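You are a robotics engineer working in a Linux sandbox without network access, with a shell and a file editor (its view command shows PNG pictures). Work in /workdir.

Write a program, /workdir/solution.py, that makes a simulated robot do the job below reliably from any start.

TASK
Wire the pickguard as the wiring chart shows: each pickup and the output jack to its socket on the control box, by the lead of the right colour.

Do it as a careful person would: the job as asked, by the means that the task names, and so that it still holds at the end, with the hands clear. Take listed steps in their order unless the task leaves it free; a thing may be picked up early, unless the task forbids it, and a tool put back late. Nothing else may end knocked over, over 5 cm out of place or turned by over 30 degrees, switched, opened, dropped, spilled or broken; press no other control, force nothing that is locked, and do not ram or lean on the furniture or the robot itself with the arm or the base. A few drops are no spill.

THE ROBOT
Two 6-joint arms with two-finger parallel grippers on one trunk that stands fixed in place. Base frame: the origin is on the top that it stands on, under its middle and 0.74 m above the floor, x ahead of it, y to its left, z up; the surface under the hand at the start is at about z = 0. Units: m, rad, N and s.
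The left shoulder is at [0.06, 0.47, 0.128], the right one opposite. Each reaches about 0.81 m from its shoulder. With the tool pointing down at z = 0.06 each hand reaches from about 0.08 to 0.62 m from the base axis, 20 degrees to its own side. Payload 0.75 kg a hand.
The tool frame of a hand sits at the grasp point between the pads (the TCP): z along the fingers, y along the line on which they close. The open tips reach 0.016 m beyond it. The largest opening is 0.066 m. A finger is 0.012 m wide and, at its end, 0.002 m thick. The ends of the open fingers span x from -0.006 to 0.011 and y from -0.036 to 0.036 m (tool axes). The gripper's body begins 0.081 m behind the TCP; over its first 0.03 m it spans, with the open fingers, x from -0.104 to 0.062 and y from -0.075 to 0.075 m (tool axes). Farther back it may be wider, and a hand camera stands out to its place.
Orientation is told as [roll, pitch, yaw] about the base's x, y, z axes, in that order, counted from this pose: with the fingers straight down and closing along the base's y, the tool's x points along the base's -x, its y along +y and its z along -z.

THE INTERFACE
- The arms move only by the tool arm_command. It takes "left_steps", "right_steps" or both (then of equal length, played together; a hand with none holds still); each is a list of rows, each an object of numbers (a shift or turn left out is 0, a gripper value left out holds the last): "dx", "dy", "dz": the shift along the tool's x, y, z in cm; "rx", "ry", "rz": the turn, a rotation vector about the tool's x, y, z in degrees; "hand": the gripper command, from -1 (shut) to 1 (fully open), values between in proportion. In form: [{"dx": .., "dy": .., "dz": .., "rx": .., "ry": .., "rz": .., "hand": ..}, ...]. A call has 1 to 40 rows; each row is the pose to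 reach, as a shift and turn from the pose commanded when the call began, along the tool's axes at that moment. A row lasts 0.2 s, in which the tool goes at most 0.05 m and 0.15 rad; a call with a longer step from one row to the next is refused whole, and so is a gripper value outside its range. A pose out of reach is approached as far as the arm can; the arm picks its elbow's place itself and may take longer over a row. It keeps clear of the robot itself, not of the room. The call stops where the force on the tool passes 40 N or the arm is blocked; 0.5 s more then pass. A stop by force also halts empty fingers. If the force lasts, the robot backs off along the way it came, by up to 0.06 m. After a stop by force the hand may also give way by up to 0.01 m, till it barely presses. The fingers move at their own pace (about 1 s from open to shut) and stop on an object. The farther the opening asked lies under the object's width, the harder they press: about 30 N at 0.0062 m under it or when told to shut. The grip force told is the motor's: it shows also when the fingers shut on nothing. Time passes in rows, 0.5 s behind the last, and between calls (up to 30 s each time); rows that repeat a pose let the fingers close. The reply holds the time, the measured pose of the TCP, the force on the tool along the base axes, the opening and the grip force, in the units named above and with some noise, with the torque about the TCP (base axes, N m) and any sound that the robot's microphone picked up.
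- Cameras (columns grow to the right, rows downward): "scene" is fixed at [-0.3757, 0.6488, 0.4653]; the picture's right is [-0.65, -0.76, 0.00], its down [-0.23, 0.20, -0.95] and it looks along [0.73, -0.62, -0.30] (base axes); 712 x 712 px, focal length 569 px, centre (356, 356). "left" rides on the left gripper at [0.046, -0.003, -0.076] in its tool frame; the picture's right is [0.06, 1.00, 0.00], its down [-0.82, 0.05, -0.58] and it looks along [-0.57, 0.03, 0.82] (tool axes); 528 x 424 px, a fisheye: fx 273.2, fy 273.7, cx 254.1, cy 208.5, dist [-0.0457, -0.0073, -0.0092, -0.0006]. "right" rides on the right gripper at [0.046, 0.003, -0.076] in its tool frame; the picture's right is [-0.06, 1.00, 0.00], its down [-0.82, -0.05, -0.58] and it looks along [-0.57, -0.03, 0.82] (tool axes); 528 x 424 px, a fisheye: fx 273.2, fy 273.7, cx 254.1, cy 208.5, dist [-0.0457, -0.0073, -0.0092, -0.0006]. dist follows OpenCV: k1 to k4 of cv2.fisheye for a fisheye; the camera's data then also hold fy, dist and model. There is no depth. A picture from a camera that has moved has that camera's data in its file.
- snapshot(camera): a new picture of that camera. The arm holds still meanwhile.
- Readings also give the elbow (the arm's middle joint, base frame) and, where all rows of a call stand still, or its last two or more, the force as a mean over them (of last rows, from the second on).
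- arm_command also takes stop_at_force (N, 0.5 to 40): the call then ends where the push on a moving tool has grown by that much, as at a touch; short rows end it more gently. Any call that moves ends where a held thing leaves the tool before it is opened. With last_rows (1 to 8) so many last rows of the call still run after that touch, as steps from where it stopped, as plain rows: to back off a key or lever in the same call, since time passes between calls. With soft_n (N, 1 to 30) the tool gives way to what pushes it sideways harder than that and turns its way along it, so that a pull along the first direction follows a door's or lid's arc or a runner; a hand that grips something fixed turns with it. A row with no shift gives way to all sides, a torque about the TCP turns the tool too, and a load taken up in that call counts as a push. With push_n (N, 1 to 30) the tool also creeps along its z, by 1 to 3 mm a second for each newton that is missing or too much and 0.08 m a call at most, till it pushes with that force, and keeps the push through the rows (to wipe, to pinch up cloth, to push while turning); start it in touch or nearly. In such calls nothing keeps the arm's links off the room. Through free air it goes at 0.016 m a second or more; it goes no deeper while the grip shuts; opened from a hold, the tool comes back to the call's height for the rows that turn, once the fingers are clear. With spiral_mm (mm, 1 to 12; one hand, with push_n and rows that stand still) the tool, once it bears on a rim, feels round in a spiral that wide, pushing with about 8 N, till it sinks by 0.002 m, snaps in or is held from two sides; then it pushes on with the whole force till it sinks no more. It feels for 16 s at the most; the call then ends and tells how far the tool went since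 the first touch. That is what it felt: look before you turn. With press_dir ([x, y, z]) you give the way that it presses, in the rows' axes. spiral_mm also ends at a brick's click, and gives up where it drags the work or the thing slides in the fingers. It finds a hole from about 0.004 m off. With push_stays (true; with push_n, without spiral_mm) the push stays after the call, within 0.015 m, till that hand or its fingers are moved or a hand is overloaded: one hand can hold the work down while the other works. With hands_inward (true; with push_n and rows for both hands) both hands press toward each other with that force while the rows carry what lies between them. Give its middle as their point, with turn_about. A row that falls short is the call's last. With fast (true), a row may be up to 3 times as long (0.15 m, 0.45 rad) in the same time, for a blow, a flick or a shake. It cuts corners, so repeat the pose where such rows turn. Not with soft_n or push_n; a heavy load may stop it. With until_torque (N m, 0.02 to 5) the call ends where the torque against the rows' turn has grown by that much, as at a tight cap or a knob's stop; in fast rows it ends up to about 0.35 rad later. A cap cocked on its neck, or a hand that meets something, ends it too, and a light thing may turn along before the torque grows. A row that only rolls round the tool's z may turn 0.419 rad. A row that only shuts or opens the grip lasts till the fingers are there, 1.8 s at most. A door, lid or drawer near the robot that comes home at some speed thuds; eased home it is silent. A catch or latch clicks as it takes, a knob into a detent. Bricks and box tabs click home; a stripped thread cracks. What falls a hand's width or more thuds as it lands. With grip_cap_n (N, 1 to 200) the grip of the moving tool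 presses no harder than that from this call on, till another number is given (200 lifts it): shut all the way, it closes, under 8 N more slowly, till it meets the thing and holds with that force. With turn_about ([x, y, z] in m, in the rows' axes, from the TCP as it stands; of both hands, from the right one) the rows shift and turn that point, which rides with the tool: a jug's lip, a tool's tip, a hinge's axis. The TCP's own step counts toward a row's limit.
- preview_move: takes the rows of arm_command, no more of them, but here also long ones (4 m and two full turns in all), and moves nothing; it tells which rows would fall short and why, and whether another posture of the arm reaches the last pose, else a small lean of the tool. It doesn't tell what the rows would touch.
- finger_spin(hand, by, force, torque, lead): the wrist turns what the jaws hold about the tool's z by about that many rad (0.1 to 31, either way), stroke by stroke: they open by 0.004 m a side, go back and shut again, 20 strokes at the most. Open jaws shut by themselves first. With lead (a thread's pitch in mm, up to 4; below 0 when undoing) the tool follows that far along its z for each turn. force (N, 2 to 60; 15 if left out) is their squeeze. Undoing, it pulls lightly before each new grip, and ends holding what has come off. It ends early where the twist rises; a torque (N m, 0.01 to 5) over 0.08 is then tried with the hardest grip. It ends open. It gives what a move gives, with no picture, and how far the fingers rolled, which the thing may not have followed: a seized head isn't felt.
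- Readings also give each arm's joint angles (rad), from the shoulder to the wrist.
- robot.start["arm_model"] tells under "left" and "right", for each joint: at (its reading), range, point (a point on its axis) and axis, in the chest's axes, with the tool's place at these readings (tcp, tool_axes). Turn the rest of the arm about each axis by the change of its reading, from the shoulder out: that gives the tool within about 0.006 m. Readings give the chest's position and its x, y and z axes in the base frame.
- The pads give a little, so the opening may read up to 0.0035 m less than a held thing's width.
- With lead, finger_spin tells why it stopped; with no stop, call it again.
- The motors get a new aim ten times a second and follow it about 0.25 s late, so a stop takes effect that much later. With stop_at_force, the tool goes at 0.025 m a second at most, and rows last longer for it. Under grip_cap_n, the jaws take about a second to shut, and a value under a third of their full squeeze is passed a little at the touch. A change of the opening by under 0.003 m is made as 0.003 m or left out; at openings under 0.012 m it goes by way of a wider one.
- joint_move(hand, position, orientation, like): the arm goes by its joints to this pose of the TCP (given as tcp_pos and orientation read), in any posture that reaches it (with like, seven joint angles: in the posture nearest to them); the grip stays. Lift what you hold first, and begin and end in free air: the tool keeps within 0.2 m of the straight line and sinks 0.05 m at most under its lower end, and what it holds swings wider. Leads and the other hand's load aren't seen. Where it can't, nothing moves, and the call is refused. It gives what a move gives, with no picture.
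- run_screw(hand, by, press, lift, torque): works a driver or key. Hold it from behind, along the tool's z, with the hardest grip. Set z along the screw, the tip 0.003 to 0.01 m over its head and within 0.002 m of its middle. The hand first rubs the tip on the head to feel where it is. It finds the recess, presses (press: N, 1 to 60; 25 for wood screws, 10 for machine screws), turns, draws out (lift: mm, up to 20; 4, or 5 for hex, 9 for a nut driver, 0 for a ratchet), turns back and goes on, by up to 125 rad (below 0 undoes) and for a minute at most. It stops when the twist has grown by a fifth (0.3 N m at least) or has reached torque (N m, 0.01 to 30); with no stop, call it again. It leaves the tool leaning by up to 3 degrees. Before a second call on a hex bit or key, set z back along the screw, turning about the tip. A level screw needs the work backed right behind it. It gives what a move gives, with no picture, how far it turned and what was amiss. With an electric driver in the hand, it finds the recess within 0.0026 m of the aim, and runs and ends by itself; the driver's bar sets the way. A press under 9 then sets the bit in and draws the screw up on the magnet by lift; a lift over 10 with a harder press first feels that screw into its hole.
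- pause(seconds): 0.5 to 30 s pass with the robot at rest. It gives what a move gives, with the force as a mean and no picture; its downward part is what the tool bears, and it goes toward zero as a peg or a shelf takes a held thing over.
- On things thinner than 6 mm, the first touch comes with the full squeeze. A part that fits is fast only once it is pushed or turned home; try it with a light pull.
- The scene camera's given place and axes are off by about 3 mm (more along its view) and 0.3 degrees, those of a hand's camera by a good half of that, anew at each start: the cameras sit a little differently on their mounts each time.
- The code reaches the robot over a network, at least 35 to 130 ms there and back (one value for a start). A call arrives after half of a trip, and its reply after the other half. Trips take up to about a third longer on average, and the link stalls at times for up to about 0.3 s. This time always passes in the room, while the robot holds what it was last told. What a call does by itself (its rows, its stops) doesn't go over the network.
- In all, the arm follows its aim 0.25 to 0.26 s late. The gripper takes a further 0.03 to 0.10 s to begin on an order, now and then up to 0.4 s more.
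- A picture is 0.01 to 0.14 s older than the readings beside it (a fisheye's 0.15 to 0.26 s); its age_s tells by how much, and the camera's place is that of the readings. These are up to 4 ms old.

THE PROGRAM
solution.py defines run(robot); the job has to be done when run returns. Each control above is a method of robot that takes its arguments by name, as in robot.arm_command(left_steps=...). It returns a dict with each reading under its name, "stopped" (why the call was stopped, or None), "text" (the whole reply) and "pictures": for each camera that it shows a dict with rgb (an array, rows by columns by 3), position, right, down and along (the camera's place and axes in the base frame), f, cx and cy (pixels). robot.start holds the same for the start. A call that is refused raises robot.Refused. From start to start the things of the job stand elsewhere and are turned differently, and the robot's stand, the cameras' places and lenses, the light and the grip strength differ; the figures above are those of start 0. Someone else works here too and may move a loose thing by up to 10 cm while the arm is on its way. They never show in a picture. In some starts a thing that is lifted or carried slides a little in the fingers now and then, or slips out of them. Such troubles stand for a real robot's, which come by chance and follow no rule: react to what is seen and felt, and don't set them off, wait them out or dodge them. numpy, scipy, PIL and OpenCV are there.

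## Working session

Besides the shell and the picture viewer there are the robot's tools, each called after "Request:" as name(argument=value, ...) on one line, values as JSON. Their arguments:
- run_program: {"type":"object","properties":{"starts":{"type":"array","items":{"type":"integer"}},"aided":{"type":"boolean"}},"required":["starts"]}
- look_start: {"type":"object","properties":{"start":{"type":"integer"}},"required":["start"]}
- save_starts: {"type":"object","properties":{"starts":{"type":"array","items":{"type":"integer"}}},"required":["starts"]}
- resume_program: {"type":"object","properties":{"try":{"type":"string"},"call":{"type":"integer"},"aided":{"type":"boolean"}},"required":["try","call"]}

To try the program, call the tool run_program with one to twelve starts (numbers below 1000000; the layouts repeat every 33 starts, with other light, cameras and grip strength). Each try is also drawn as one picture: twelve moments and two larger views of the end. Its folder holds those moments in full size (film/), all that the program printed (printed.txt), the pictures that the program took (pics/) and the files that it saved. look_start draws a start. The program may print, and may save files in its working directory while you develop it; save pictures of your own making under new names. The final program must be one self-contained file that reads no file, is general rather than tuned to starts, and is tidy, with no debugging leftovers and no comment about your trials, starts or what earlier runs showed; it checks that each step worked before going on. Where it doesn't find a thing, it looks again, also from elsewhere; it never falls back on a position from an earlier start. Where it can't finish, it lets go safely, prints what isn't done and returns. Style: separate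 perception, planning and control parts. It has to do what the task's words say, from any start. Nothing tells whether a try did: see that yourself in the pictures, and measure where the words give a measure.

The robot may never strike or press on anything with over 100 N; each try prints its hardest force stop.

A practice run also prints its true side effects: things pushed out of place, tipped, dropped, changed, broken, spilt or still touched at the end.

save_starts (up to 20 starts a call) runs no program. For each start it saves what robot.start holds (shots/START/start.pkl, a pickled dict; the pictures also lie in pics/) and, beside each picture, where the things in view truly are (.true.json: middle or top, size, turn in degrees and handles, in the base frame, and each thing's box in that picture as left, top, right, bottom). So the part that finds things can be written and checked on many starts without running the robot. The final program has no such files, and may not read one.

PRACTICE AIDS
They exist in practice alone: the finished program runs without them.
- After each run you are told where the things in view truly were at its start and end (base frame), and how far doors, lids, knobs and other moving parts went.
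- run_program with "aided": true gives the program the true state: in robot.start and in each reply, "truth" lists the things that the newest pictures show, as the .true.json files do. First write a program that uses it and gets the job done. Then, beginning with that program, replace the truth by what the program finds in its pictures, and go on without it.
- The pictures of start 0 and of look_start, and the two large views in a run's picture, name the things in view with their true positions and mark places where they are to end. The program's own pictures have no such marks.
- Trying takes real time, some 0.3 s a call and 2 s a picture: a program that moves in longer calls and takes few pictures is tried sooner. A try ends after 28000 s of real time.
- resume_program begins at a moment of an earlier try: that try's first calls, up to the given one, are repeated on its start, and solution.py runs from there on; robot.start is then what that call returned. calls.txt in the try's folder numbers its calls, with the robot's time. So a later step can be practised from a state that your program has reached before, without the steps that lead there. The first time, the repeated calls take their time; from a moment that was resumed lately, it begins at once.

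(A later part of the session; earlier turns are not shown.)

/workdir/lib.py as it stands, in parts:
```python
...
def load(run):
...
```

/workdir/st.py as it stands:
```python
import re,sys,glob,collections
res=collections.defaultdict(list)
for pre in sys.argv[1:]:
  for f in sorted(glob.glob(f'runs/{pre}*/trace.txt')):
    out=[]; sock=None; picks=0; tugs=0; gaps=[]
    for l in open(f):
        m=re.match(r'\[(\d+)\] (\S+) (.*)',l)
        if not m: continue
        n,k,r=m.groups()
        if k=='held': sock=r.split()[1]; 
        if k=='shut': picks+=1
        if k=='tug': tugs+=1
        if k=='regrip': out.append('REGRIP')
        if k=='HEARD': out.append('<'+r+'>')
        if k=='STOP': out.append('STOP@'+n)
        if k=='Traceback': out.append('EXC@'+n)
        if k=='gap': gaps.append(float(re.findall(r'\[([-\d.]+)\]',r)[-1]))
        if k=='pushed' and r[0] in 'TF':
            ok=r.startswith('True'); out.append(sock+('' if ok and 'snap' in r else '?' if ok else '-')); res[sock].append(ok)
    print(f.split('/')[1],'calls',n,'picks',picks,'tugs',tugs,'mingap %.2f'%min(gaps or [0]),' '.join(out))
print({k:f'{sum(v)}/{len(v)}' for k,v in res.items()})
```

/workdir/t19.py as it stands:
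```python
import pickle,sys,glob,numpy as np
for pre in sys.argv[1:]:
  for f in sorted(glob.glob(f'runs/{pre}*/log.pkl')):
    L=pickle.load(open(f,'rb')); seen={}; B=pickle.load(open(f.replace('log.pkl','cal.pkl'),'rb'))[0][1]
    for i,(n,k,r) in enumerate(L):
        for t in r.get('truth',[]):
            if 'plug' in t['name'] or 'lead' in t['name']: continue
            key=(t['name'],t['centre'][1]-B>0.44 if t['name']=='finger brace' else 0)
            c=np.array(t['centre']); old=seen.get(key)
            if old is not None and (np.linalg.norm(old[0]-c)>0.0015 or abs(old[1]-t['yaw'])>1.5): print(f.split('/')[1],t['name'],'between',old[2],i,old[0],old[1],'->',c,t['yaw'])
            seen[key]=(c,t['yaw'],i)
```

Request:
run_program(starts=[23,24,25,26,27,28,29,30,31,32], aided=true)

```text
start 23: the program ran to its end; ended at 981 s after 1044 calls; force stops 0; side effects: none; picture: runs/025_start23/film.png
truly, at the start (base frame, m): white lead middle [0.491, 0.097, 0.002]; white plug middle [0.388, 0.094, 0.005], turned 78.0 degrees; white plug middle [0.396, 0.136, 0.005], turned 78.0 degrees; yellow lead middle [0.297, -0.02, 0.002]; yellow plug middle [0.246, 0.055, 0.005], turned 27.0 degrees; yellow plug middle [0.284, 0.074, 0.005], turned 27.0 degrees; blue lead middle [0.282, -0.27, 0.003]; blue plug middle [0.217, -0.222, 0.005], turned 39.0 degrees; blue plug middle [0.25, -0.196, 0.005], turned 39.0 degrees; red lead middle [0.265, -0.324, 0.002]; red plug middle [0.201, -0.365, 0.005], turned 106.0 degrees; red plug middle [0.189, -0.324, 0.005], turned 106.0 degrees; finger brace middle [0.295, 0.255, 0.005], turned -2.0 degrees; wiring chart middle [0.634, -0.16, 0.133], turned -90.0 degrees; finger brace middle [0.29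, 0.29, 0.005], turned 0.0 degrees; short tone bar middle [0.305, 0.33, 0.006], turned 0.0 degrees
truly, at the end (base frame, m): white lead middle [0.304, -0.085, 0.023]; white plug middle [0.394, -0.166, 0.038], turned 90.0 degrees; white plug middle [0.394, 0.0, 0.038], turned 90.0 degrees; yellow lead middle [0.324, -0.125, 0.027]; yellow plug middle [0.392, -0.2, 0.039], turned -90.0 degrees; yellow plug middle [0.394, -0.053, 0.038], turned -90.0 degrees; blue lead middle [0.324, -0.172, 0.023]; blue plug middle [0.393, -0.106, 0.038], turned -90.0 degrees; blue plug middle [0.394, -0.234, 0.038], turned -90.0 degrees; red lead middle [0.326, -0.307, 0.027]; red plug middle [0.393, -0.268, 0.039], turned -90.0 degrees; red plug middle [0.394, -0.36, 0.038], turned -90.0 degrees; long tone bar middle [0.315, 0.37, 0.007], turned 0.0 degrees; short tone bar middle [0.305, 0.33, 0.006], turned 0.0 degrees; finger brace middle [0.29, 0.29, 0.005], turned 0.0 degrees; finger brace middle [0.295, 0.255, 0.005], turned -2.0 degrees
All four leads are plugged in as the chart shows.

start 24: the program ran to its end; ended at 820 s after 923 calls; force stops 0; side effects: none; picture: runs/025_start24/film.png
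truly, at the start (base frame, m): white lead middle [0.469, 0.235, 0.002]; white plug middle [0.374, 0.194, 0.005], turned 101.0 degrees; white plug middle [0.366, 0.235, 0.005], turned 101.0 degrees; yellow lead middle [0.148, -0.152, 0.002]; yellow plug middle [0.168, -0.061, 0.005], turned -26.0 degrees; yellow plug middle [0.206, -0.079, 0.005], turned -26.0 degrees; blue lead middle [0.261, -0.256, 0.002]; blue plug middle [0.219, -0.187, 0.005], turned 17.0 degrees; blue plug middle [0.259, -0.175, 0.005], turned 17.0 degrees; red lead middle [0.274, -0.386, 0.002]; red plug middle [0.208, -0.424, 0.005], turned 103.0 degrees; red plug middle [0.198, -0.383, 0.005], turned 103.0 degrees; long tone bar middle [0.315, 0.37, 0.007], turned 0.0 degrees; bridge plate middle [0.435, 0.31, 0.01], turned 0.0 degrees; plate rest middle [0.435, 0.31, 0.004], turned -90.0 degrees; short tone bar middle [0.305, 0.33, 0.006], turned 0.0 degrees
truly, at the end (base frame, m): white lead middle [0.385, -0.096, 0.045]; white plug middle [0.393, 0.0, 0.039], turned 105.0 degrees; white plug middle [0.394, -0.166, 0.039], turned -90.0 degrees; yellow lead middle [0.312, -0.127, 0.022]; yellow plug middle [0.393, -0.053, 0.039], turned -90.0 degrees; yellow plug middle [0.394, -0.2, 0.038], turned -90.0 degrees; blue lead middle [0.324, -0.171, 0.024]; blue plug middle [0.394, -0.106, 0.038], turned -90.0 degrees; blue plug middle [0.393, -0.234, 0.038], turned -91.0 degrees; red lead middle [0.334, -0.322, 0.028]; red plug middle [0.393, -0.36, 0.038], turned -91.0 degrees; red plug middle [0.394, -0.268, 0.038], turned -90.0 degrees; long tone bar middle [0.315, 0.37, 0.007], turned 0.0 degrees; short tone bar middle [0.305, 0.33, 0.006], turned 0.0 degrees; finger brace middle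 [0.29, 0.29, 0.005], turned 0.0 degrees; finger brace middle [0.295, 0.255, 0.005], turned -2.0 degrees
All four leads are plugged in as the chart shows.

start 25: the program ran to its end; ended at 901 s after 1078 calls; force stops 0; side effects: none; picture: runs/025_start25/film.png
truly, at the start (base frame, m): white lead middle [0.351, 0.162, 0.002]; white plug middle [0.258, 0.119, 0.005], turned 103.0 degrees; white plug middle [0.248, 0.159, 0.005], turned 103.0 degrees; yellow lead middle [0.169, -0.141, 0.002]; yellow plug middle [0.188, -0.051, 0.005], turned -25.0 degrees; yellow plug middle [0.226, -0.069, 0.005], turned -25.0 degrees; blue lead middle [0.263, -0.39, 0.003]; blue plug middle [0.25, -0.309, 0.005], turned -7.0 degrees; blue plug middle [0.292, -0.316, 0.005], turned -2.0 degrees; red lead middle [0.249, -0.403, 0.004]; red plug middle [0.173, -0.389, 0.005], turned 65.0 degrees; red plug middle [0.197, -0.346, 0.005], turned 57.0 degrees; long tone bar middle [0.315, 0.37, 0.007], turned 0.0 degrees; bridge plate middle [0.435, 0.31, 0.01], turned 0.0 degrees; plate rest middle [0.435, 0.31, 0.004], turned -90.0 degrees; short tone bar middle [0.305, 0.33, 0.006], turned 0.0 degrees
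truly, at the end (base frame, m): white lead middle [0.331, -0.087, 0.033]; white plug middle [0.393, 0.0, 0.038], turned 88.0 degrees; white plug middle [0.393, -0.166, 0.039], turned -90.0 degrees; yellow lead middle [0.312, -0.127, 0.021]; yellow plug middle [0.393, -0.053, 0.038], turned -90.0 degrees; yellow plug middle [0.393, -0.2, 0.038], turned -90.0 degrees; blue lead middle [0.339, -0.194, 0.027]; blue plug middle [0.393, -0.106, 0.038], turned -89.0 degrees; blue plug middle [0.393, -0.234, 0.039], turned -90.0 degrees; red lead middle [0.347, -0.285, 0.036]; red plug middle [0.393, -0.268, 0.038], turned -90.0 degrees; red plug middle [0.393, -0.36, 0.038], turned 86.0 degrees; long tone bar middle [0.315, 0.37, 0.007], turned 0.0 degrees; short tone bar middle [0.305, 0.33, 0.006], turned 0.0 degrees; finger brace middle [0.29, 0.29, 0.005], turned 0.0 degrees; finger brace middle [0.295, 0.255, 0.005], turned -2.0 degrees
All four leads are plugged in as the chart shows.

start 26: the program ran to its end; ended at 800 s after 912 calls; force stops 0; side effects: none; picture: runs/025_start26/film.png
truly, at the start (base frame, m): white lead middle [0.376, 0.085, 0.002]; white plug middle [0.273, 0.092, 0.005], turned 74.0 degrees; white plug middle [0.285, 0.133, 0.005], turned 74.0 degrees; yellow lead middle [0.229, -0.173, 0.002]; yellow plug middle [0.179, -0.093, 0.005], turned -2.0 degrees; yellow plug middle [0.221, -0.094, 0.005], turned -2.0 degrees; blue lead middle [0.218, -0.303, 0.002]; blue plug middle [0.219, -0.223, 0.005], turned -15.0 degrees; blue plug middle [0.259, -0.234, 0.005], turned -15.0 degrees; red lead middle [0.302, -0.558, 0.002]; red plug middle [0.228, -0.546, 0.005], turned 64.0 degrees; red plug middle [0.246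, -0.508, 0.005], turned 64.0 degrees; bracing leaflet middle [0.634, 0.545, 0.133], turned -90.0 degrees; long tone bar middle [0.315, 0.32, 0.007], turned 0.0 degrees; bridge plate middle [0.435, 0.26, 0.01], turned 0.0 degrees; short tone bar middle [0.305, 0.28, 0.006], turned 0.0 degrees
truly, at the end (base frame, m): white lead middle [0.322, -0.137, 0.031]; white plug middle [0.393, -0.05, 0.038], turned 90.0 degrees; white plug middle [0.393, -0.216, 0.038], turned -91.0 degrees; yellow lead middle [0.315, -0.188, 0.019]; yellow plug middle [0.393, -0.103, 0.038], turned -90.0 degrees; yellow plug middle [0.393, -0.25, 0.038], turned -90.0 degrees; blue lead middle [0.324, -0.221, 0.022]; blue plug middle [0.393, -0.156, 0.039], turned -90.0 degrees; blue plug middle [0.393, -0.284, 0.038], turned -90.0 degrees; red lead middle [0.325, -0.36, 0.044]; red plug middle [0.394, -0.41, 0.039], turned 71.0 degrees; red plug middle [0.393, -0.318, 0.038], turned 89.0 degrees; long tone bar middle [0.315, 0.32, 0.007], turned 0.0 degrees; short tone bar middle [0.305, 0.28, 0.006], turned 0.0 degrees; finger brace middle [0.29, 0.24, 0.005], turned 0.0 degrees; finger brace middle [0.295, 0.205, 0.005], turned -2.0 degrees
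All four leads are plugged in as the chart shows.

start 27: the program ran to its end; ended at 723 s after 827 calls; force stops 0; side effects: none; picture: runs/025_start27/film.png
truly, at the start (base frame, m): white lead middle [0.363, 0.142, 0.002]; white plug middle [0.262, 0.165, 0.005], turned 65.0 degrees; white plug middle [0.28, 0.203, 0.005], turned 65.0 degrees; yellow lead middle [0.189, -0.079, 0.002]; yellow plug middle [0.203, 0.013, 0.005], turned 4.0 degrees; blue lead middle [0.284, -0.312, 0.002]; blue plug middle [0.252, -0.238, 0.005], turned 9.0 degrees; blue plug middle [0.294, -0.232, 0.005], turned 9.0 degrees; red lead middle [0.323, -0.478, 0.002]; red plug middle [0.249, -0.495, 0.005], turned 86.0 degrees; red plug middle [0.252, -0.453, 0.005], turned 86.0 degrees; long tone bar middle [0.315, 0.37, 0.007], turned 0.0 degrees; bridge plate middle [0.435, 0.31, 0.01], turned 0.0 degrees; plate rest middle [0.435, 0.31, 0.004], turned -90.0 degrees; short tone bar middle [0.305, 0.33, 0.006], turned 0.0 degrees; bracing leaflet middle [0.634, 0.595, 0.133], turned -90.0 degrees
truly, at the end (base frame, m): white lead middle [0.32, -0.081, 0.035]; white plug middle [0.393, 0.0, 0.039], turned 90.0 degrees; white plug middle [0.393, -0.166, 0.039], turned -90.0 degrees; yellow lead middle [0.313, -0.129, 0.02]; yellow plug middle [0.393, -0.053, 0.039], turned -90.0 degrees; yellow plug middle [0.393, -0.2, 0.038], turned -90.0 degrees; blue lead middle [0.324, -0.172, 0.021]; blue plug middle [0.393, -0.106, 0.038], turned -90.0 degrees; blue plug middle [0.393, -0.234, 0.038], turned -90.0 degrees; red lead middle [0.325, -0.309, 0.045]; red plug middle [0.393, -0.36, 0.039], turned 175.0 degrees; red plug middle [0.393,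 -0.268, 0.038], turned 90.0 degrees; long tone bar middle [0.315, 0.37, 0.007], turned 0.0 degrees; short tone bar middle [0.305, 0.33, 0.006], turned 0.0 degrees; finger brace middle [0.29, 0.29, 0.005], turned 0.0 degrees; finger brace middle [0.295, 0.255, 0.005], turned -2.0 degrees
All four leads are plugged in as the chart shows.

start 28: the program ran to its end; ended at 684 s after 757 calls; force stops 0; side effects: none; picture: runs/025_start28/film.png
truly, at the start (base frame, m): white lead middle [0.31, 0.108, 0.002]; white plug middle [0.208, 0.123, 0.005], turned 70.0 degrees; white plug middle [0.222, 0.162, 0.005], turned 70.0 degrees; yellow lead middle [0.148, -0.119, 0.002]; yellow plug middle [0.164, -0.027, 0.005], turned -24.0 degrees; yellow plug middle [0.203, -0.044, 0.005], turned -24.0 degrees; blue lead middle [0.228, -0.256, 0.002]; blue plug middle [0.187, -0.186, 0.005], turned 16.0 degrees; blue plug middle [0.227, -0.175, 0.005], turned 16.0 degrees; red lead middle [0.378, -0.415, 0.002]; red plug middle [0.325, -0.462, 0.005], turned 126.0 degrees; red plug middle [0.3, -0.428, 0.005], turned 126.0 degrees; long tone bar middle [0.315, 0.37, 0.007], turned 0.0 degrees; bridge plate middle [0.435, 0.31, 0.01], turned 0.0 degrees; plate rest middle [0.435, 0.31, 0.004], turned -90.0 degrees; short tone bar middle [0.305, 0.33, 0.006], turned 0.0 degrees
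truly, at the end (base frame, m): white lead middle [0.314, -0.082, 0.029]; white plug middle [0.394, 0.0, 0.038], turned 90.0 degrees; white plug middle [0.394, -0.166, 0.039], turned -90.0 degrees; yellow lead middle [0.313, -0.129, 0.02]; yellow plug middle [0.394, -0.053, 0.039], turned -90.0 degrees; yellow plug middle [0.394, -0.2, 0.039], turned -90.0 degrees; blue lead middle [0.324, -0.171, 0.024]; blue plug middle [0.393, -0.106, 0.039], turned -90.0 degrees; blue plug middle [0.394, -0.234, 0.039], turned -90.0 degrees; red lead middle [0.325, -0.305, 0.031]; red plug middle [0.394, -0.268, 0.039], turned -90.0 degrees; red plug middle [0.394, -0.36, 0.039], turned -91.0 degrees; long tone bar middle [0.315, 0.37, 0.007], turned 0.0 degrees; short tone bar middle [0.305, 0.33, 0.006], turned 0.0 degrees; finger brace middle [0.29, 0.29, 0.005], turned 0.0 degrees; finger brace middle [0.295, 0.255, 0.005], turned -2.0 degrees
All four leads are plugged in as the chart shows.

start 29: the program ran to its end; ended at 3827 s after 4108 calls; force stops 0; side effects: none; picture: runs/025_start29/film.png
truly, at the start (base frame, m): white lead middle [0.271, 0.054, 0.002]; white plug middle [0.186, -0.008, 0.005], turned 107.0 degrees; white plug middle [0.174, 0.032, 0.005], turned 107.0 degrees; yellow lead middle [0.266, -0.174, 0.002]; yellow plug middle [0.258, -0.084, 0.005], turned -3.0 degrees; yellow plug middle [0.3, -0.086, 0.005], turned -3.0 degrees; blue lead middle [0.277, -0.31, 0.002]; blue plug middle [0.242, -0.237, 0.005], turned 11.0 degrees; blue plug middle [0.284, -0.23, 0.005], turned 10.0 degrees; red lead middle [0.29, -0.497, 0.002]; red plug middle [0.22, -0.47, 0.005], turned 53.0 degrees; red plug middle [0.245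, -0.436, 0.005], turned 53.0 degrees; long tone bar middle [0.315, 0.37, 0.007], turned 0.0 degrees; bridge plate middle [0.435, 0.31, 0.01], turned 0.0 degrees; plate rest middle [0.435, 0.31, 0.004], turned -90.0 degrees; short tone bar middle [0.305, 0.33, 0.006], turned 0.0 degrees
truly, at the end (base frame, m): white lead middle [0.304, -0.09, 0.02]; white plug middle [0.393, 0.0, 0.039], turned -90.0 degrees; white plug middle [0.394, -0.166, 0.039], turned -90.0 degrees; yellow lead middle [0.344, -0.127, 0.028]; yellow plug middle [0.308, -0.088, 0.012], turned -163.0 degrees; yellow plug middle [0.321, -0.064, 0.005], turned -177.0 degrees; blue lead middle [0.324, -0.172, 0.024]; blue plug middle [0.393, -0.106, 0.039], turned -90.0 degrees; blue plug middle [0.394, -0.234, 0.039], turned -90.0 degrees; red lead middle [0.368, -0.316, 0.025]; red plug middle [0.393, -0.36, 0.038], turned -90.0 degrees; red plug middle [0.394, -0.268, 0.039], turned -90.0 degrees; long tone bar middle [0.315, 0.37, 0.007], turned 0.0 degrees; short tone bar middle [0.305, 0.33, 0.006], turned 0.0 degrees; finger brace middle [0.29, 0.29, 0.005], turned 0.0 degrees; finger brace middle [0.295, 0.255, 0.005], turned -2.0 degrees
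Not done: the yellow plug is not home in M; the yellow plug is not home in MIDDLE

start 30: the program ran to its end; ended at 745 s after 864 calls; force stops 0; side effects: none; picture: runs/025_start30/film.png
truly, at the start (base frame, m): white lead middle [0.343, 0.122, 0.002]; white plug middle [0.245, 0.152, 0.005], turned 61.0 degrees; white plug middle [0.265, 0.189, 0.005], turned 61.0 degrees; yellow lead middle [0.215, -0.102, 0.002]; yellow plug middle [0.19, -0.013, 0.005], turned 3.0 degrees; yellow plug middle [0.232, -0.01, 0.005], turned 3.0 degrees; blue lead middle [0.234, -0.323, 0.002]; blue plug middle [0.203, -0.249, 0.005], turned 8.0 degrees; blue plug middle [0.245, -0.243, 0.005], turned 8.0 degrees; red lead middle [0.355, -0.463, 0.002]; red plug middle [0.279, -0.467, 0.005], turned 77.0 degrees; red plug middle [0.289, -0.426, 0.005], turned 77.0 degrees; finger brace middle [0.295, 0.255, 0.005], turned -2.0 degrees; finger brace middle [0.29, 0.29, 0.005], turned 0.0 degrees; short tone bar middle [0.305, 0.33, 0.006], turned 0.0 degrees; wiring chart middle [0.634, -0.16, 0.133], turned -90.0 degrees
truly, at the end (base frame, m): white lead middle [0.315, -0.087, 0.029]; white plug middle [0.393, 0.0, 0.038], turned 90.0 degrees; white plug middle [0.393, -0.166, 0.039], turned -90.0 degrees; yellow lead middle [0.313, -0.128, 0.019]; yellow plug middle [0.393, -0.053, 0.039], turned -90.0 degrees; yellow plug middle [0.393, -0.2, 0.038], turned -90.0 degrees; blue lead middle [0.325, -0.171, 0.02]; blue plug middle [0.393, -0.106, 0.039], turned -90.0 degrees; blue plug middle [0.393, -0.234, 0.038], turned -90.0 degrees; red lead middle [0.367, -0.316, 0.024]; red plug middle [0.394, -0.36, 0.038], turned -90.0 degrees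; red plug middle [0.394, -0.268, 0.038], turned -90.0 degrees; finger brace middle [0.29, 0.29, 0.005], turned 0.0 degrees; finger brace middle [0.295, 0.255, 0.005], turned -2.0 degrees; bridge plate middle [0.435, 0.31, 0.01], turned 0.0 degrees; plate rest middle [0.435, 0.31, 0.004], turned -90.0 degrees
All four leads are plugged in as the chart shows.

start 31: the program ran to its end; ended at 732 s after 888 calls; force stops 0; side effects: none; picture: runs/025_start31/film.png
truly, at the start (base frame, m): white lead middle [0.289, 0.187, 0.002]; white plug middle [0.2, 0.135, 0.005], turned 108.0 degrees; white plug middle [0.187, 0.175, 0.005], turned 108.0 degrees; yellow lead middle [0.269, -0.032, 0.002]; yellow plug middle [0.203, 0.033, 0.005], turned 32.0 degrees; yellow plug middle [0.238, 0.056, 0.005], turned 32.0 degrees; blue lead middle [0.233, -0.323, 0.002]; blue plug middle [0.227, -0.242, 0.005], turned -11.0 degrees; blue plug middle [0.269, -0.25, 0.005], turned -11.0 degrees; red lead middle [0.254, -0.359, 0.004]; red plug middle [0.179, -0.371, 0.005], turned 82.0 degrees; red plug middle [0.185, -0.328, 0.005], turned 82.0 degrees; long tone bar middle [0.315, 0.37, 0.007], turned 0.0 degrees; bridge plate middle [0.435, 0.31, 0.01], turned 0.0 degrees; plate rest middle [0.435, 0.31, 0.004], turned -90.0 degrees; short tone bar middle [0.305, 0.33, 0.006], turned 0.0 degrees
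truly, at the end (base frame, m): white lead middle [0.317, -0.077, 0.031]; white plug middle [0.393, 0.0, 0.039], turned 89.0 degrees; white plug middle [0.393, -0.166, 0.039], turned -90.0 degrees; yellow lead middle [0.313, -0.13, 0.019]; yellow plug middle [0.394, -0.053, 0.038], turned -90.0 degrees; yellow plug middle [0.393, -0.2, 0.039], turned -90.0 degrees; blue lead middle [0.325, -0.172, 0.021]; blue plug middle [0.393, -0.106, 0.039], turned -90.0 degrees; blue plug middle [0.393, -0.234, 0.038], turned -90.0 degrees; red lead middle [0.368, -0.316, 0.025]; red plug middle [0.393, -0.36, 0.038], turned -90.0 degrees; red plug middle [0.393, -0.268, 0.038], turned -90.0 degrees; long tone bar middle [0.315, 0.37, 0.007], turned 0.0 degrees; short tone bar middle [0.305, 0.33, 0.006], turned 0.0 degrees; finger brace middle [0.29, 0.29, 0.005], turned 0.0 degrees; finger brace middle [0.294, 0.258, 0.005], turned -12.0 degrees
All four leads are plugged in as the chart shows.

start 32: the program ran to its end; ended at 774 s after 919 calls; force stops 0; side effects: none; picture: runs/025_start32/film.png
truly, at the start (base frame, m): white lead middle [0.432, 0.194, 0.002]; white plug middle [0.35, 0.131, 0.005], turned 116.0 degrees; white plug middle [0.332, 0.169, 0.005], turned 116.0 degrees; yellow lead middle [0.215, -0.126, 0.002]; yellow plug middle [0.159, -0.051, 0.005], turned 23.0 degrees; yellow plug middle [0.198, -0.035, 0.005], turned 23.0 degrees; blue lead middle [0.299, -0.305, 0.002]; blue plug middle [0.254, -0.241, 0.005], turned 24.0 degrees; blue plug middle [0.293, -0.224, 0.005], turned 24.0 degrees; red lead middle [0.232, -0.35, 0.002]; red plug middle [0.158, -0.367, 0.005], turned 86.0 degrees; red plug middle [0.161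, -0.325, 0.005], turned 86.0 degrees; long tone bar middle [0.315, 0.37, 0.007], turned 0.0 degrees; bridge plate middle [0.435, 0.31, 0.01], turned 0.0 degrees; plate rest middle [0.435, 0.31, 0.004], turned -90.0 degrees; short tone bar middle [0.305, 0.33, 0.006], turned 0.0 degrees
truly, at the end (base frame, m): white lead middle [0.331, -0.09, 0.036]; white plug middle [0.393, 0.0, 0.038], turned 87.0 degrees; white plug middle [0.393, -0.166, 0.038], turned -90.0 degrees; yellow lead middle [0.313, -0.127, 0.02]; yellow plug middle [0.393, -0.053, 0.038], turned -90.0 degrees; yellow plug middle [0.393, -0.2, 0.038], turned -90.0 degrees; blue lead middle [0.325, -0.172, 0.021]; blue plug middle [0.393, -0.106, 0.038], turned -90.0 degrees; blue plug middle [0.393, -0.234, 0.039], turned -90.0 degrees; red lead middle [0.372, -0.318, 0.025]; red plug middle [0.393, -0.36, 0.038], turned -90.0 degrees; red plug middle [0.394, -0.268, 0.039], turned -90.0 degrees; long tone bar middle [0.315, 0.37, 0.007], turned 0.0 degrees; short tone bar middle [0.305, 0.33, 0.006], turned 0.0 degrees; finger brace middle [0.29, 0.29, 0.005], turned 0.0 degrees; finger brace middle [0.295, 0.255, 0.005], turned -2.0 degrees
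All four leads are plugged in as the chart shows.
```

```bash
cd /workdir && python3 st.py 025 && python3 t19.py 025 && cat tr.sh && grep -v '  push' runs/025_start29/trace.txt | cut -c1-190 | sed -n 1,140p
```

```text
025_start23 calls 1042 picks 14 tugs 0 mingap 0.41 B BRIDGE- BRIDGE- BRIDGE- BRIDGE M MIDDLE- MIDDLE OUT JACK N NECK- NECK- NECK
025_start24 calls 921 picks 12 tugs 0 mingap 0.90 B BRIDGE M? REGRIP MIDDLE- MIDDLE OUT JACK- JACK N NECK- NECK
025_start25 calls 1076 picks 12 tugs 0 mingap 0.08 B BRIDGE M- M MIDDLE- MIDDLE OUT- OUT JACK N NECK- NECK- NECK- NECK- NECK- NECK- NECK- NECK
025_start26 calls 910 picks 13 tugs 0 mingap 0.96 B BRIDGE M MIDDLE OUT JACK N NECK- NECK- NECK- NECK
025_start27 calls 825 picks 11 tugs 0 mingap 0.91 B BRIDGE M MIDDLE- MIDDLE? REGRIP OUT JACK? REGRIP N NECK
025_start28 calls 755 picks 9 tugs 0 mingap 0.80 B BRIDGE- BRIDGE- BRIDGE- BRIDGE M MIDDLE OUT JACK- JACK N NECK
025_start29 calls 4106 picks 8 tugs 20 mingap 0.00 B BRIDGE OUT JACK N STOP@3895 NECK? REGRIP STOP@3917 REGRIP STOP@3938 REGRIP STOP@3963 REGRIP STOP@3988 REGRIP STOP@4010 REGRIP STOP@4033
025_start30 calls 862 picks 10 tugs 0 mingap 0.93 B BRIDGE- BRIDGE M- M MIDDLE OUT JACK- JACK- JACK- JACK N NECK
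025_start31 calls 886 picks 11 tugs 0 mingap 0.95 B BRIDGE- BRIDGE M MIDDLE STOP@386 OUT JACK- JACK- JACK? REGRIP N STOP@747 NECK- NECK
025_start32 calls 917 picks 13 tugs 0 mingap 0.92 B- B- B BRIDGE M MIDDLE OUT JACK N NECK- NECK
{'B': '10/12', 'BRIDGE': '10/18', 'M': '9/11', 'MIDDLE': '9/13', 'OUT': '10/11', 'JACK': '10/17', 'N': '10/10', 'NECK': '10/25'}
025_start24 bridge plate between 622 737 [0.435 0.31  0.01 ] 0.0 -> [0.425 0.31  0.01 ] -19.0
025_start24 plate rest between 622 737 [0.435 0.31  0.004] -90.0 -> [0.429 0.311 0.004] -101.0
025_start31 finger brace between 633 672 [0.295 0.255 0.005] -2.0 -> [0.294 0.258 0.005] -12.0
#!/bin/bash
# tr.sh run [from to] : compact trace
awk -F'[][]' -v a=${2:-0} -v b=${3:-99999} '/^\[/{n=$2} n>=a && n<=b' runs/$1/trace.txt | grep -v '^\[[0-9]*\]   ' | grep -v '^    \|^$' | cut -c1-${W:-170}
[46] survey right [221 147 109 175 178 137 168 137  92 202] [ 413.29 -167.97  -13.1 ] [ -1.17   6.99  -8.72 -21.   -23.32 -69.13  -2.59   2.11  -1.47   1.94  -0.46  -1.66 194.31]
[77] survey left [223 146 104 176 176 137 166 138  94 202  96 138 135 210 156 180 160] [ 409.15 -163.16    1.62] [  2.23  -1.15   5.27 -28.49 -25.48  19.47  -0.16   0.58  -0.98  -1.31  -1.03
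[83] search blue ['(290.5 -229.9 5.0 y100 p0.0 s0.98)', '(248.4 -237.6 5.0 y102 p0.0 s0.97)']
[96]   views [1. 1. 1.]
[96]   views [1. 1. 1.]
[96] inspect 3 (290.3 -230.0 5.6 y100 p-0.8 s1.00) TRUE [ 284. -230.    5.] y100 t90
[96] grasp right False 0 [0.   0.   1.75] 0.0 0.022 cost -1.20 blocked 0.00
[100]   down 16.0 [ 0.6   0.63 15.54] [1.6, 1.6, 4.0]
[101]   down 12.0 [ 0.81 -0.2  10.59] [0.2, -0.3, 3.5]
[102]   down 9.0 [ 0.82 -0.62  8.15] [0.8, 1.2, 3.3]
[103]   down 6.0 [ 1.57 -2.    7.14] [-5.7, -5.9, 0.7]
[104]   down 4.0 [ 1.34 -0.29  3.44] [0.3, 0.6, 2.5]
[105]   down 3.0 [0.17 0.38 2.49] [3.9, 4.2, -4.4]
[106]   down 2.0 [-0.46  0.91  2.03] [-0.1, 1.7, 3.1]
[107]   down 1.0 [ 1.3  -0.93  1.13] [-3.5, -4.2, 0.4]
[108]   down 0.0 [0.38 0.46 0.81] [4.8, 6.9, -2.6]
[109]   down -1.0 [ 0.18 -0.23  0.45] [-1.5, -0.3, 8.3]
[110]   down -2.0 [ 0.15 -0.35  0.45] [-4.5, -4.1, 16.1]
[111] down [ -0.28   0.46 -10.61] [-5.5, -5.4, 5.3]
[112] shut 0.009 (-0.3 0.0 -10.2 y0 p0.2 s0.00)
[119] held blue B 0.009 (-0.3 0.0 -10.2 y0 p0.2 s0.00) (-1.5 1.0 -10.2 y0 p0.2 s0.91) hand [ 348.76 -231.53   46.24] TRUE [ 344. -233.   36.] y1 t90 aim (0, 0)
[126] glide [-3.41  0.23 -0.38] aim (0, 0) pitch -0.00
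[127]   torque -0.36 -0.10
[128]   torque -0.56 -0.30
[129]   torque -0.72 -0.84
[130]   torque -1.10 -0.46
[131]   torque -1.19 -0.49
[132]   torque -1.34 -0.93
[133]   torque -2.12 -1.74
[134]   torque -2.20 -1.56
[135]   torque -2.47 -2.56
[136]   torque -2.51 -2.60
[137]   torque -3.02 -2.63
[138]   torque -3.50 -3.44
[139]   torque -3.74 -3.50
[139] pushed True [13.41  0.36  0.53] snap 14.0
[146] gap B [-0.41 -0.1   3.25] [1.]
[150] search blue ['(230.5 -193.6 5.0 y110 p0.0 s0.98)']
[163]   views [1.   0.97 0.98]
[163]   views [1.   0.97 0.98]
[163] inspect 3 (230.7 -194.4 5.4 y110 p-0.9 s0.97) TRUE [ 224. -194.    5.] y109 t90
[163] grasp right False 0 [0.   0.   1.91] -0.002 0.022 cost -0.78 blocked 0.07
[167]   down 16.0 [ 0.16 -0.13 15.38] [1.3, 0.9, 4.7]
[168]   down 12.0 [ 0.93 -1.08 12.05] [0.9, 0.7, 4.0]
[169]   down 9.0 [ 0.46 -0.06  9.04] [0.2, 1.4, 4.8]
[170]   down 6.0 [ 0.51 -0.25  6.28] [1.4, 0.9, 4.2]
[171]   down 4.0 [-1.69  0.9   2.  ] [-3.3, -3.6, 0.7]
[172]   down 3.0 [0.46 0.26 4.1 ] [2.4, 3.8, -4.7]
[173]   down 2.0 [ 1.16 -0.54  2.65] [0.2, -0.6, 4.2]
[174]   down 1.0 [-0.2  -1.08  0.59] [-1.9, -0.8, 2.6]
[175]   down 0.0 [-0.16 -0.67  0.29] [1.0, 1.3, 4.1]
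[176]   down -1.0 [-0.23 -0.83  0.17] [1.0, 0.7, 12.0]
[177] down [  2.06   0.89 -10.46] [0.6, 0.8, 2.4]
[178] shut 0.0095 (2.1 0.0 -10.2 y0 p0.2 s0.00)
[185] held blue BRIDGE 0.0095 (2.1 0.0 -10.2 y0 p0.2 s0.00) (1.6 0.9 -11.2 y0 p0.2 s0.86) hand [ 346.71 -102.25   48.49] TRUE [ 344. -103.   39.] y1 t89 aim (0, 0)
[193] glide [-2.82 -1.28  0.73] aim (0, 0) pitch -0.04
[199] glide [-2.73  1.09 -1.96] aim (0, 0) pitch -0.04
[205] glide [-2.   -1.36 -0.39] aim (0, 0) pitch -0.04
[210] glide [-3.08 -0.01  0.13] aim (0, 0) pitch -0.04
[211]   torque -0.25 -0.41
[212]   torque -0.28 -0.07
[213]   torque -0.49 -0.50
[214]   torque -1.02 -1.40
[215]   torque -1.13 -1.33
[216]   torque -1.87 -1.83
[217]   torque -2.26 -2.45
[218]   torque -2.68 -2.28
[219]   torque -2.81 -2.73
[220]   torque -3.53 -3.17
[221]   torque -4.28 -3.58
[222]   torque -5.00 -4.90
[223]   torque -5.26 -5.57
[223] pushed True [14.58  0.81 -0.49] snap 14.0
[230] gap BRIDGE [-0.29  0.08  1.84] [1.]
[320] search yellow ['(325.9 -65.5 5.0 y101 p0.0 s0.89)', '(322.3 -88.9 5.0 y147 p0.0 s0.73)', '(338.1 -95.2 5.0 y72 p0.0 s0.63)']
[334]   views [0.81 0.94 0.9 ]
[334]   views [0.81 0.94 0.9 ]
[334] inspect 3 (326.5 -65.8 5.2 y101 p-0.6 s0.84) TRUE [320. -66.   5.] y-79 t90
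[334] grasp right False 0 [0.   0.   1.75] 0.002 0.022 cost -1.20 blocked 1.00
[337] grasp right False 0.4 [0.   0.4  1.75] 0.002 0.022 cost 1.80 blocked 1.00
[338] grasp right False -0.4 [ 0.   -0.4   1.75] 0.0 0.022 cost 1.80 blocked 1.00
[339] grasp right True 0.4 [ 0.    0.4  -1.39] 0.0 0.022 cost 1.96 blocked 1.00
[355]   views [0.96 0.82 0.91]
[355]   views [0.8  0.69 0.76]
[355] inspect 3 (326.5 -65.8 6.2 y101 p-2.8 s0.86) TRUE [320. -66.   5.] y-79 t90
[368]   views [0.83 0.85 0.86]
[368]   views [0.5  0.35 0.43]
[368] inspect 3 (323.8 -87.2 13.7 y158 p23.3 s0.84) TRUE [316. -89.  14.] y-83 t57
[381]   views [0.15 0.24 0.42]
[381]   views [0.2  0.57 0.19]
[381] inspect 3 (341.4 -146.7 25.5 y254 p7.3 s0.25) TRUE [316. -89.  14.] y-83 t57
[393] tug yellow [325.94 -65.51   5.  ] 3
[484] search yellow ['(326.2 -65.5 5.0 y100 p0.0 s0.90)', '(322.5 -83.1 5.0 y170 p0.0 s0.69)', '(330.8 -117.4 5.0 y263 p0.0 s0.65)']
[498]   views [0.81 0.93 0.89]
[498]   views [0.81 0.93 0.89]
[498] inspect 3 (326.6 -65.7 5.7 y100 p-0.9 s0.84) TRUE [320. -66.   5.] y-79 t90
[498] grasp right False 0 [0.   0.   1.75] 0.002 0.022 cost -0.73 blocked 1.00
[501] grasp right False 0.4 [0.   0.4  1.75] 0.002 0.022 cost 2.28 blocked 1.00
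[502] grasp right False -0.4 [ 0.   -0.4   1.75] 0.0 0.022 cost 2.28 blocked 1.00
[520]   views [0.37 0.31 0.4 ]
[520] inspect 3 (335.2 -119.7 5.3 y278 p0.9 s0.33) TRUE [316. -89.  14.] y-83 t57
[535]   views [0.94 0.78 0.91]
[535]   views [0.79 0.7  0.77]
[535] inspect 3 (326.6 -65.9 6.4 y102 p-7.8 s0.83) TRUE [320. -66.   5.] y-79 t90
[548]   views [0.35 0.36 0.4 ]
[548] inspect 3 (328.2 -117.0 3.3 y263 p9.4 s0.36) TRUE [316. -89.  14.] y-83 t57
[560] tug yellow [326.23 -65.49   5.  ] 2
[650] search yellow ['(326.3 -65.6 5.0 y101 p0.0 s0.90)', '(322.3 -82.8 5.0 y170 p0.0 s0.69)', '(330.6 -117.5 5.0 y263 p0.0 s0.64)']
[664]   views [0.81 0.95 0.9 ]
[664]   views [0.81 0.95 0.9 ]
[664] inspect 3 (326.5 -65.7 5.3 y100 p-2.5 s0.85) TRUE [320. -66.   5.] y-79 t90
[664] grasp right False 0 [0.   0.   1.75] 0.002 0.022 cost -0.72 blocked 1.02
[667] grasp right False 0.4 [0.   0.4  1.75] 0.002 0.017 cost 2.29 blocked 1.02
[668] grasp right False -0.4 [ 0.   -0.4   1.75] 0.0 0.022 cost 2.29 blocked 1.02
[669] grasp right True 0.4 [ 0.    0.4  -1.39] 0.0 0.022 cost 2.44 blocked 1.02
[685]   views [0.58 0.37 0.5 ]
[685] inspect 3 (339.5 -155.3 12.2 y288 p-14.3 s0.43) TRUE [316. -89.  14.] y-83 t57
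[700]   views [0.94 0.78 0.91]
[700]   views [0.77 0.82 0.82]
[700] inspect 3 (326.6 -66.0 6.2 y102 p-4.4 s0.83) TRUE [320. -66.   5.] y-79 t90
[713]   views [0.41 0.4  0.42]
[713] inspect 3 (329.1 -121.8 6.3 y265 p2.8 s0.40) TRUE [316. -89.  14.] y-83 t57
[725] tug yellow [326.26 -65.57   5.  ] 3
[816] search yellow ['(326.3 -65.7 5.0 y100 p0.0 s0.89)', '(322.8 -83.2 5.0 y169 p0.0 s0.69)', '(330.9 -117.3 5.0 y263 p0.0 s0.63)']
[829]   views [0.96 0.9  0.93]
[829]   views [0.96 0.91 0.93]
[829] inspect 3 (326.7 -66.1 6.0 y101 p-1.1 s0.92) TRUE [320. -66.   5.] y-79 t90
[829] grasp right True 0 [ 0.    0.   -1.39] 0.004 0.022 cost 1.61 blocked 1.03
[830] grasp right True 0.4 [ 0.    0.4  -1.39] 0.004 0.022 cost 2.41 blocked 1.02
[831] grasp right True -0.4 [ 0.   -0.4  -1.39] 0.004 0.022 cost 2.41 blocked 1.04
[847]   views [0.54 0.54 0.53]
[847]   views [0.48 0.3  0.42]
[847] inspect 3 (327.4 -80.0 8.0 y266 p-10.1 s0.53) TRUE [316. -89.  14.] y-83 t57
[861]   views [0.36 0.5  0.41]
[861] inspect 3 (328.3 -116.4 7.6 y265 p-10.6 s0.39) TRUE [316. -89.  14.] y-83 t57
[880]   views [0.95 0.78 0.91]
[880]   views [0.84 0.72 0.74]
[880] inspect 3 (326.5 -65.8 6.9 y102 p-7.6 s0.83) TRUE [320. -66.   5.] y-79 t90
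[892] tug yellow [326.33 -65.7    5.  ] 2
[982] search yellow ['(326.2 -65.9 5.0 y101 p0.0 s0.90)', '(322.3 -89.1 5.0 y149 p0.0 s0.68)', '(330.6 -117.5 5.0 y261 p0.0 s0.65)']
```

View /workdir/runs/025_start29/film.png

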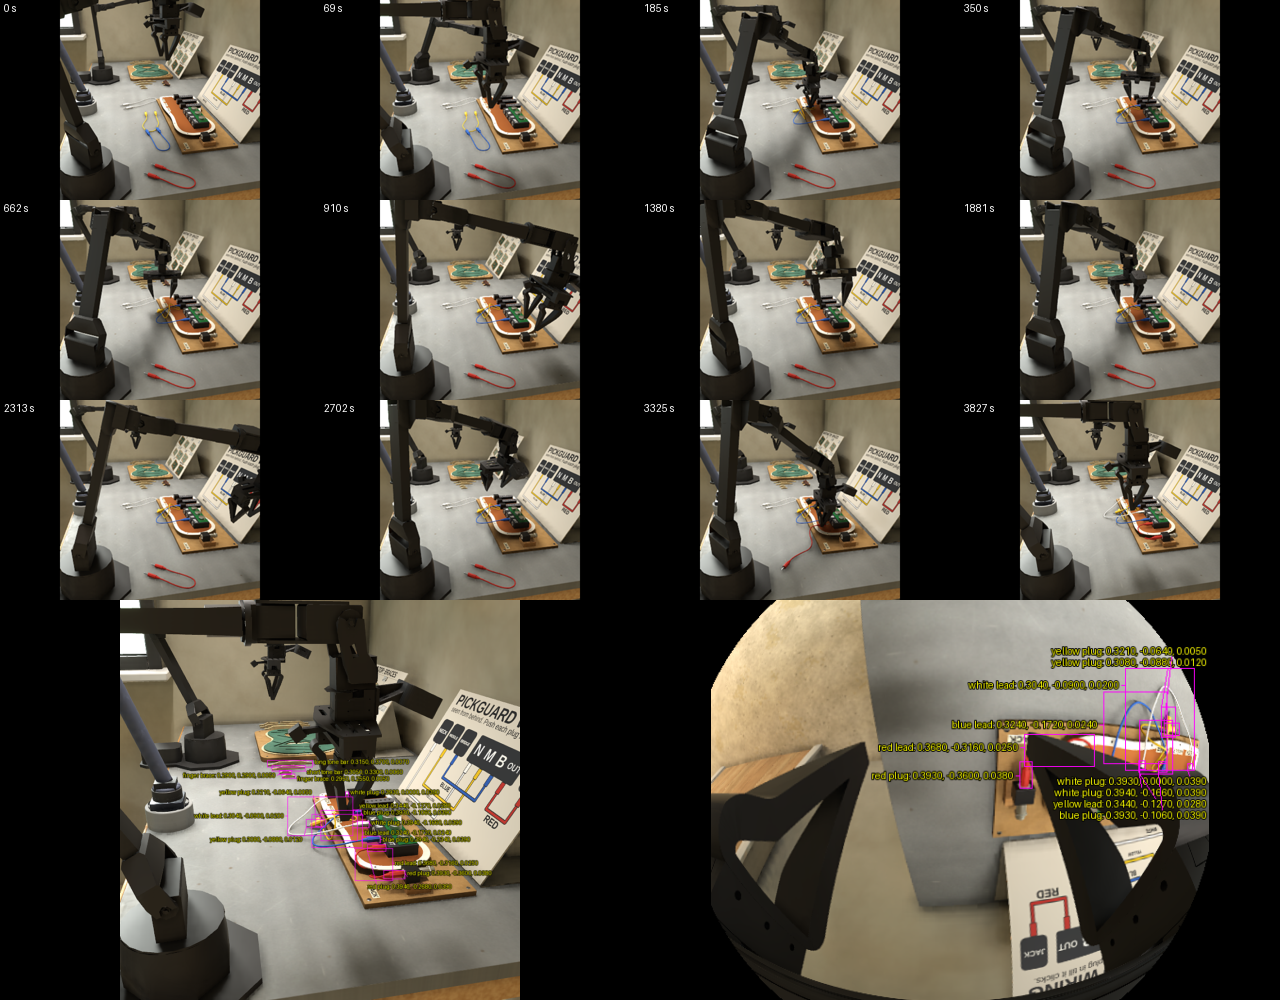

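```bash
cd /workdir && cat pv.py t16.py; python3 t16.py 025_start29 yellow | head -30; python3 - <<'E'
import pickle
L=pickle.load(open('runs/025_start29/log.pkl','rb'))
print([i for i,(n,k,r) in enumerate(L[:400]) if n=='snapshot'])
E
```

```text
from lib import *
import sys
# pv run n1 n2 ... : pictures of a run
L,H,V,b=load(sys.argv[1]); ims=[]
for n in sys.argv[2:]:
    v=min(V,key=lambda v:abs(v.n-int(n))); im=(255*(big(v,1.2)/255.)**.8).astype(np.uint8); cv2.putText(im,str(v.n),(4,22),0,.8,(255,0,255),2); ims.append(im)
save(ims,3)
from lib import *
import sys
# t16 run colour [from to]: truth changes of a lead's plugs, with pictures
run,col=sys.argv[1:3]; a,b_=(int(sys.argv[3]),int(sys.argv[4])) if len(sys.argv)>3 else (0,9999)
L,H,V,b=load(run); last=[]
for v in V:
    t=sorted([((np.array(t['centre'])*1000).round().astype(int).tolist(),int(t['yaw']+90),t['tilt']) for t in v.truth if t['name']==col+' plug'])
    if a<=v.n<=b_ and any(all(np.linalg.norm(np.subtract(p[0],q[0]))>6 for q in last) for p in t): print(v.n,t)
    if len(t)==2 or not last: last=t
    else: last=last[-2:]+t
6 [([258, -84, 5], 87, 90), ([300, -86, 5], 87, 90)]
185 [([284, -65, 8], -45, 74), ([310, -68, 5], 111, 90)]
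230 [([316, -89, 14], -83, 57), ([320, -66, 5], -79, 90)]
3757 [([309, -89, 12], -81, 63), ([320, -66, 5], -80, 90)]
[6, 10, 14, 18, 22, 26, 30, 34, 38, 42, 46, 53, 57, 61, 65, 69, 73, 77, 83, 88, 92, 96, 119, 146, 150, 155, 159, 163, 185, 230, 234, 238, 243, 247, 251, 255, 259, 265, 271, 275, 281, 285, 291, 297, 303, 307, 311, 315, 320, 326, 330, 334, 347, 351, 355, 360, 364, 368, 373, 377, 381, 385, 389, 393, 397]
```

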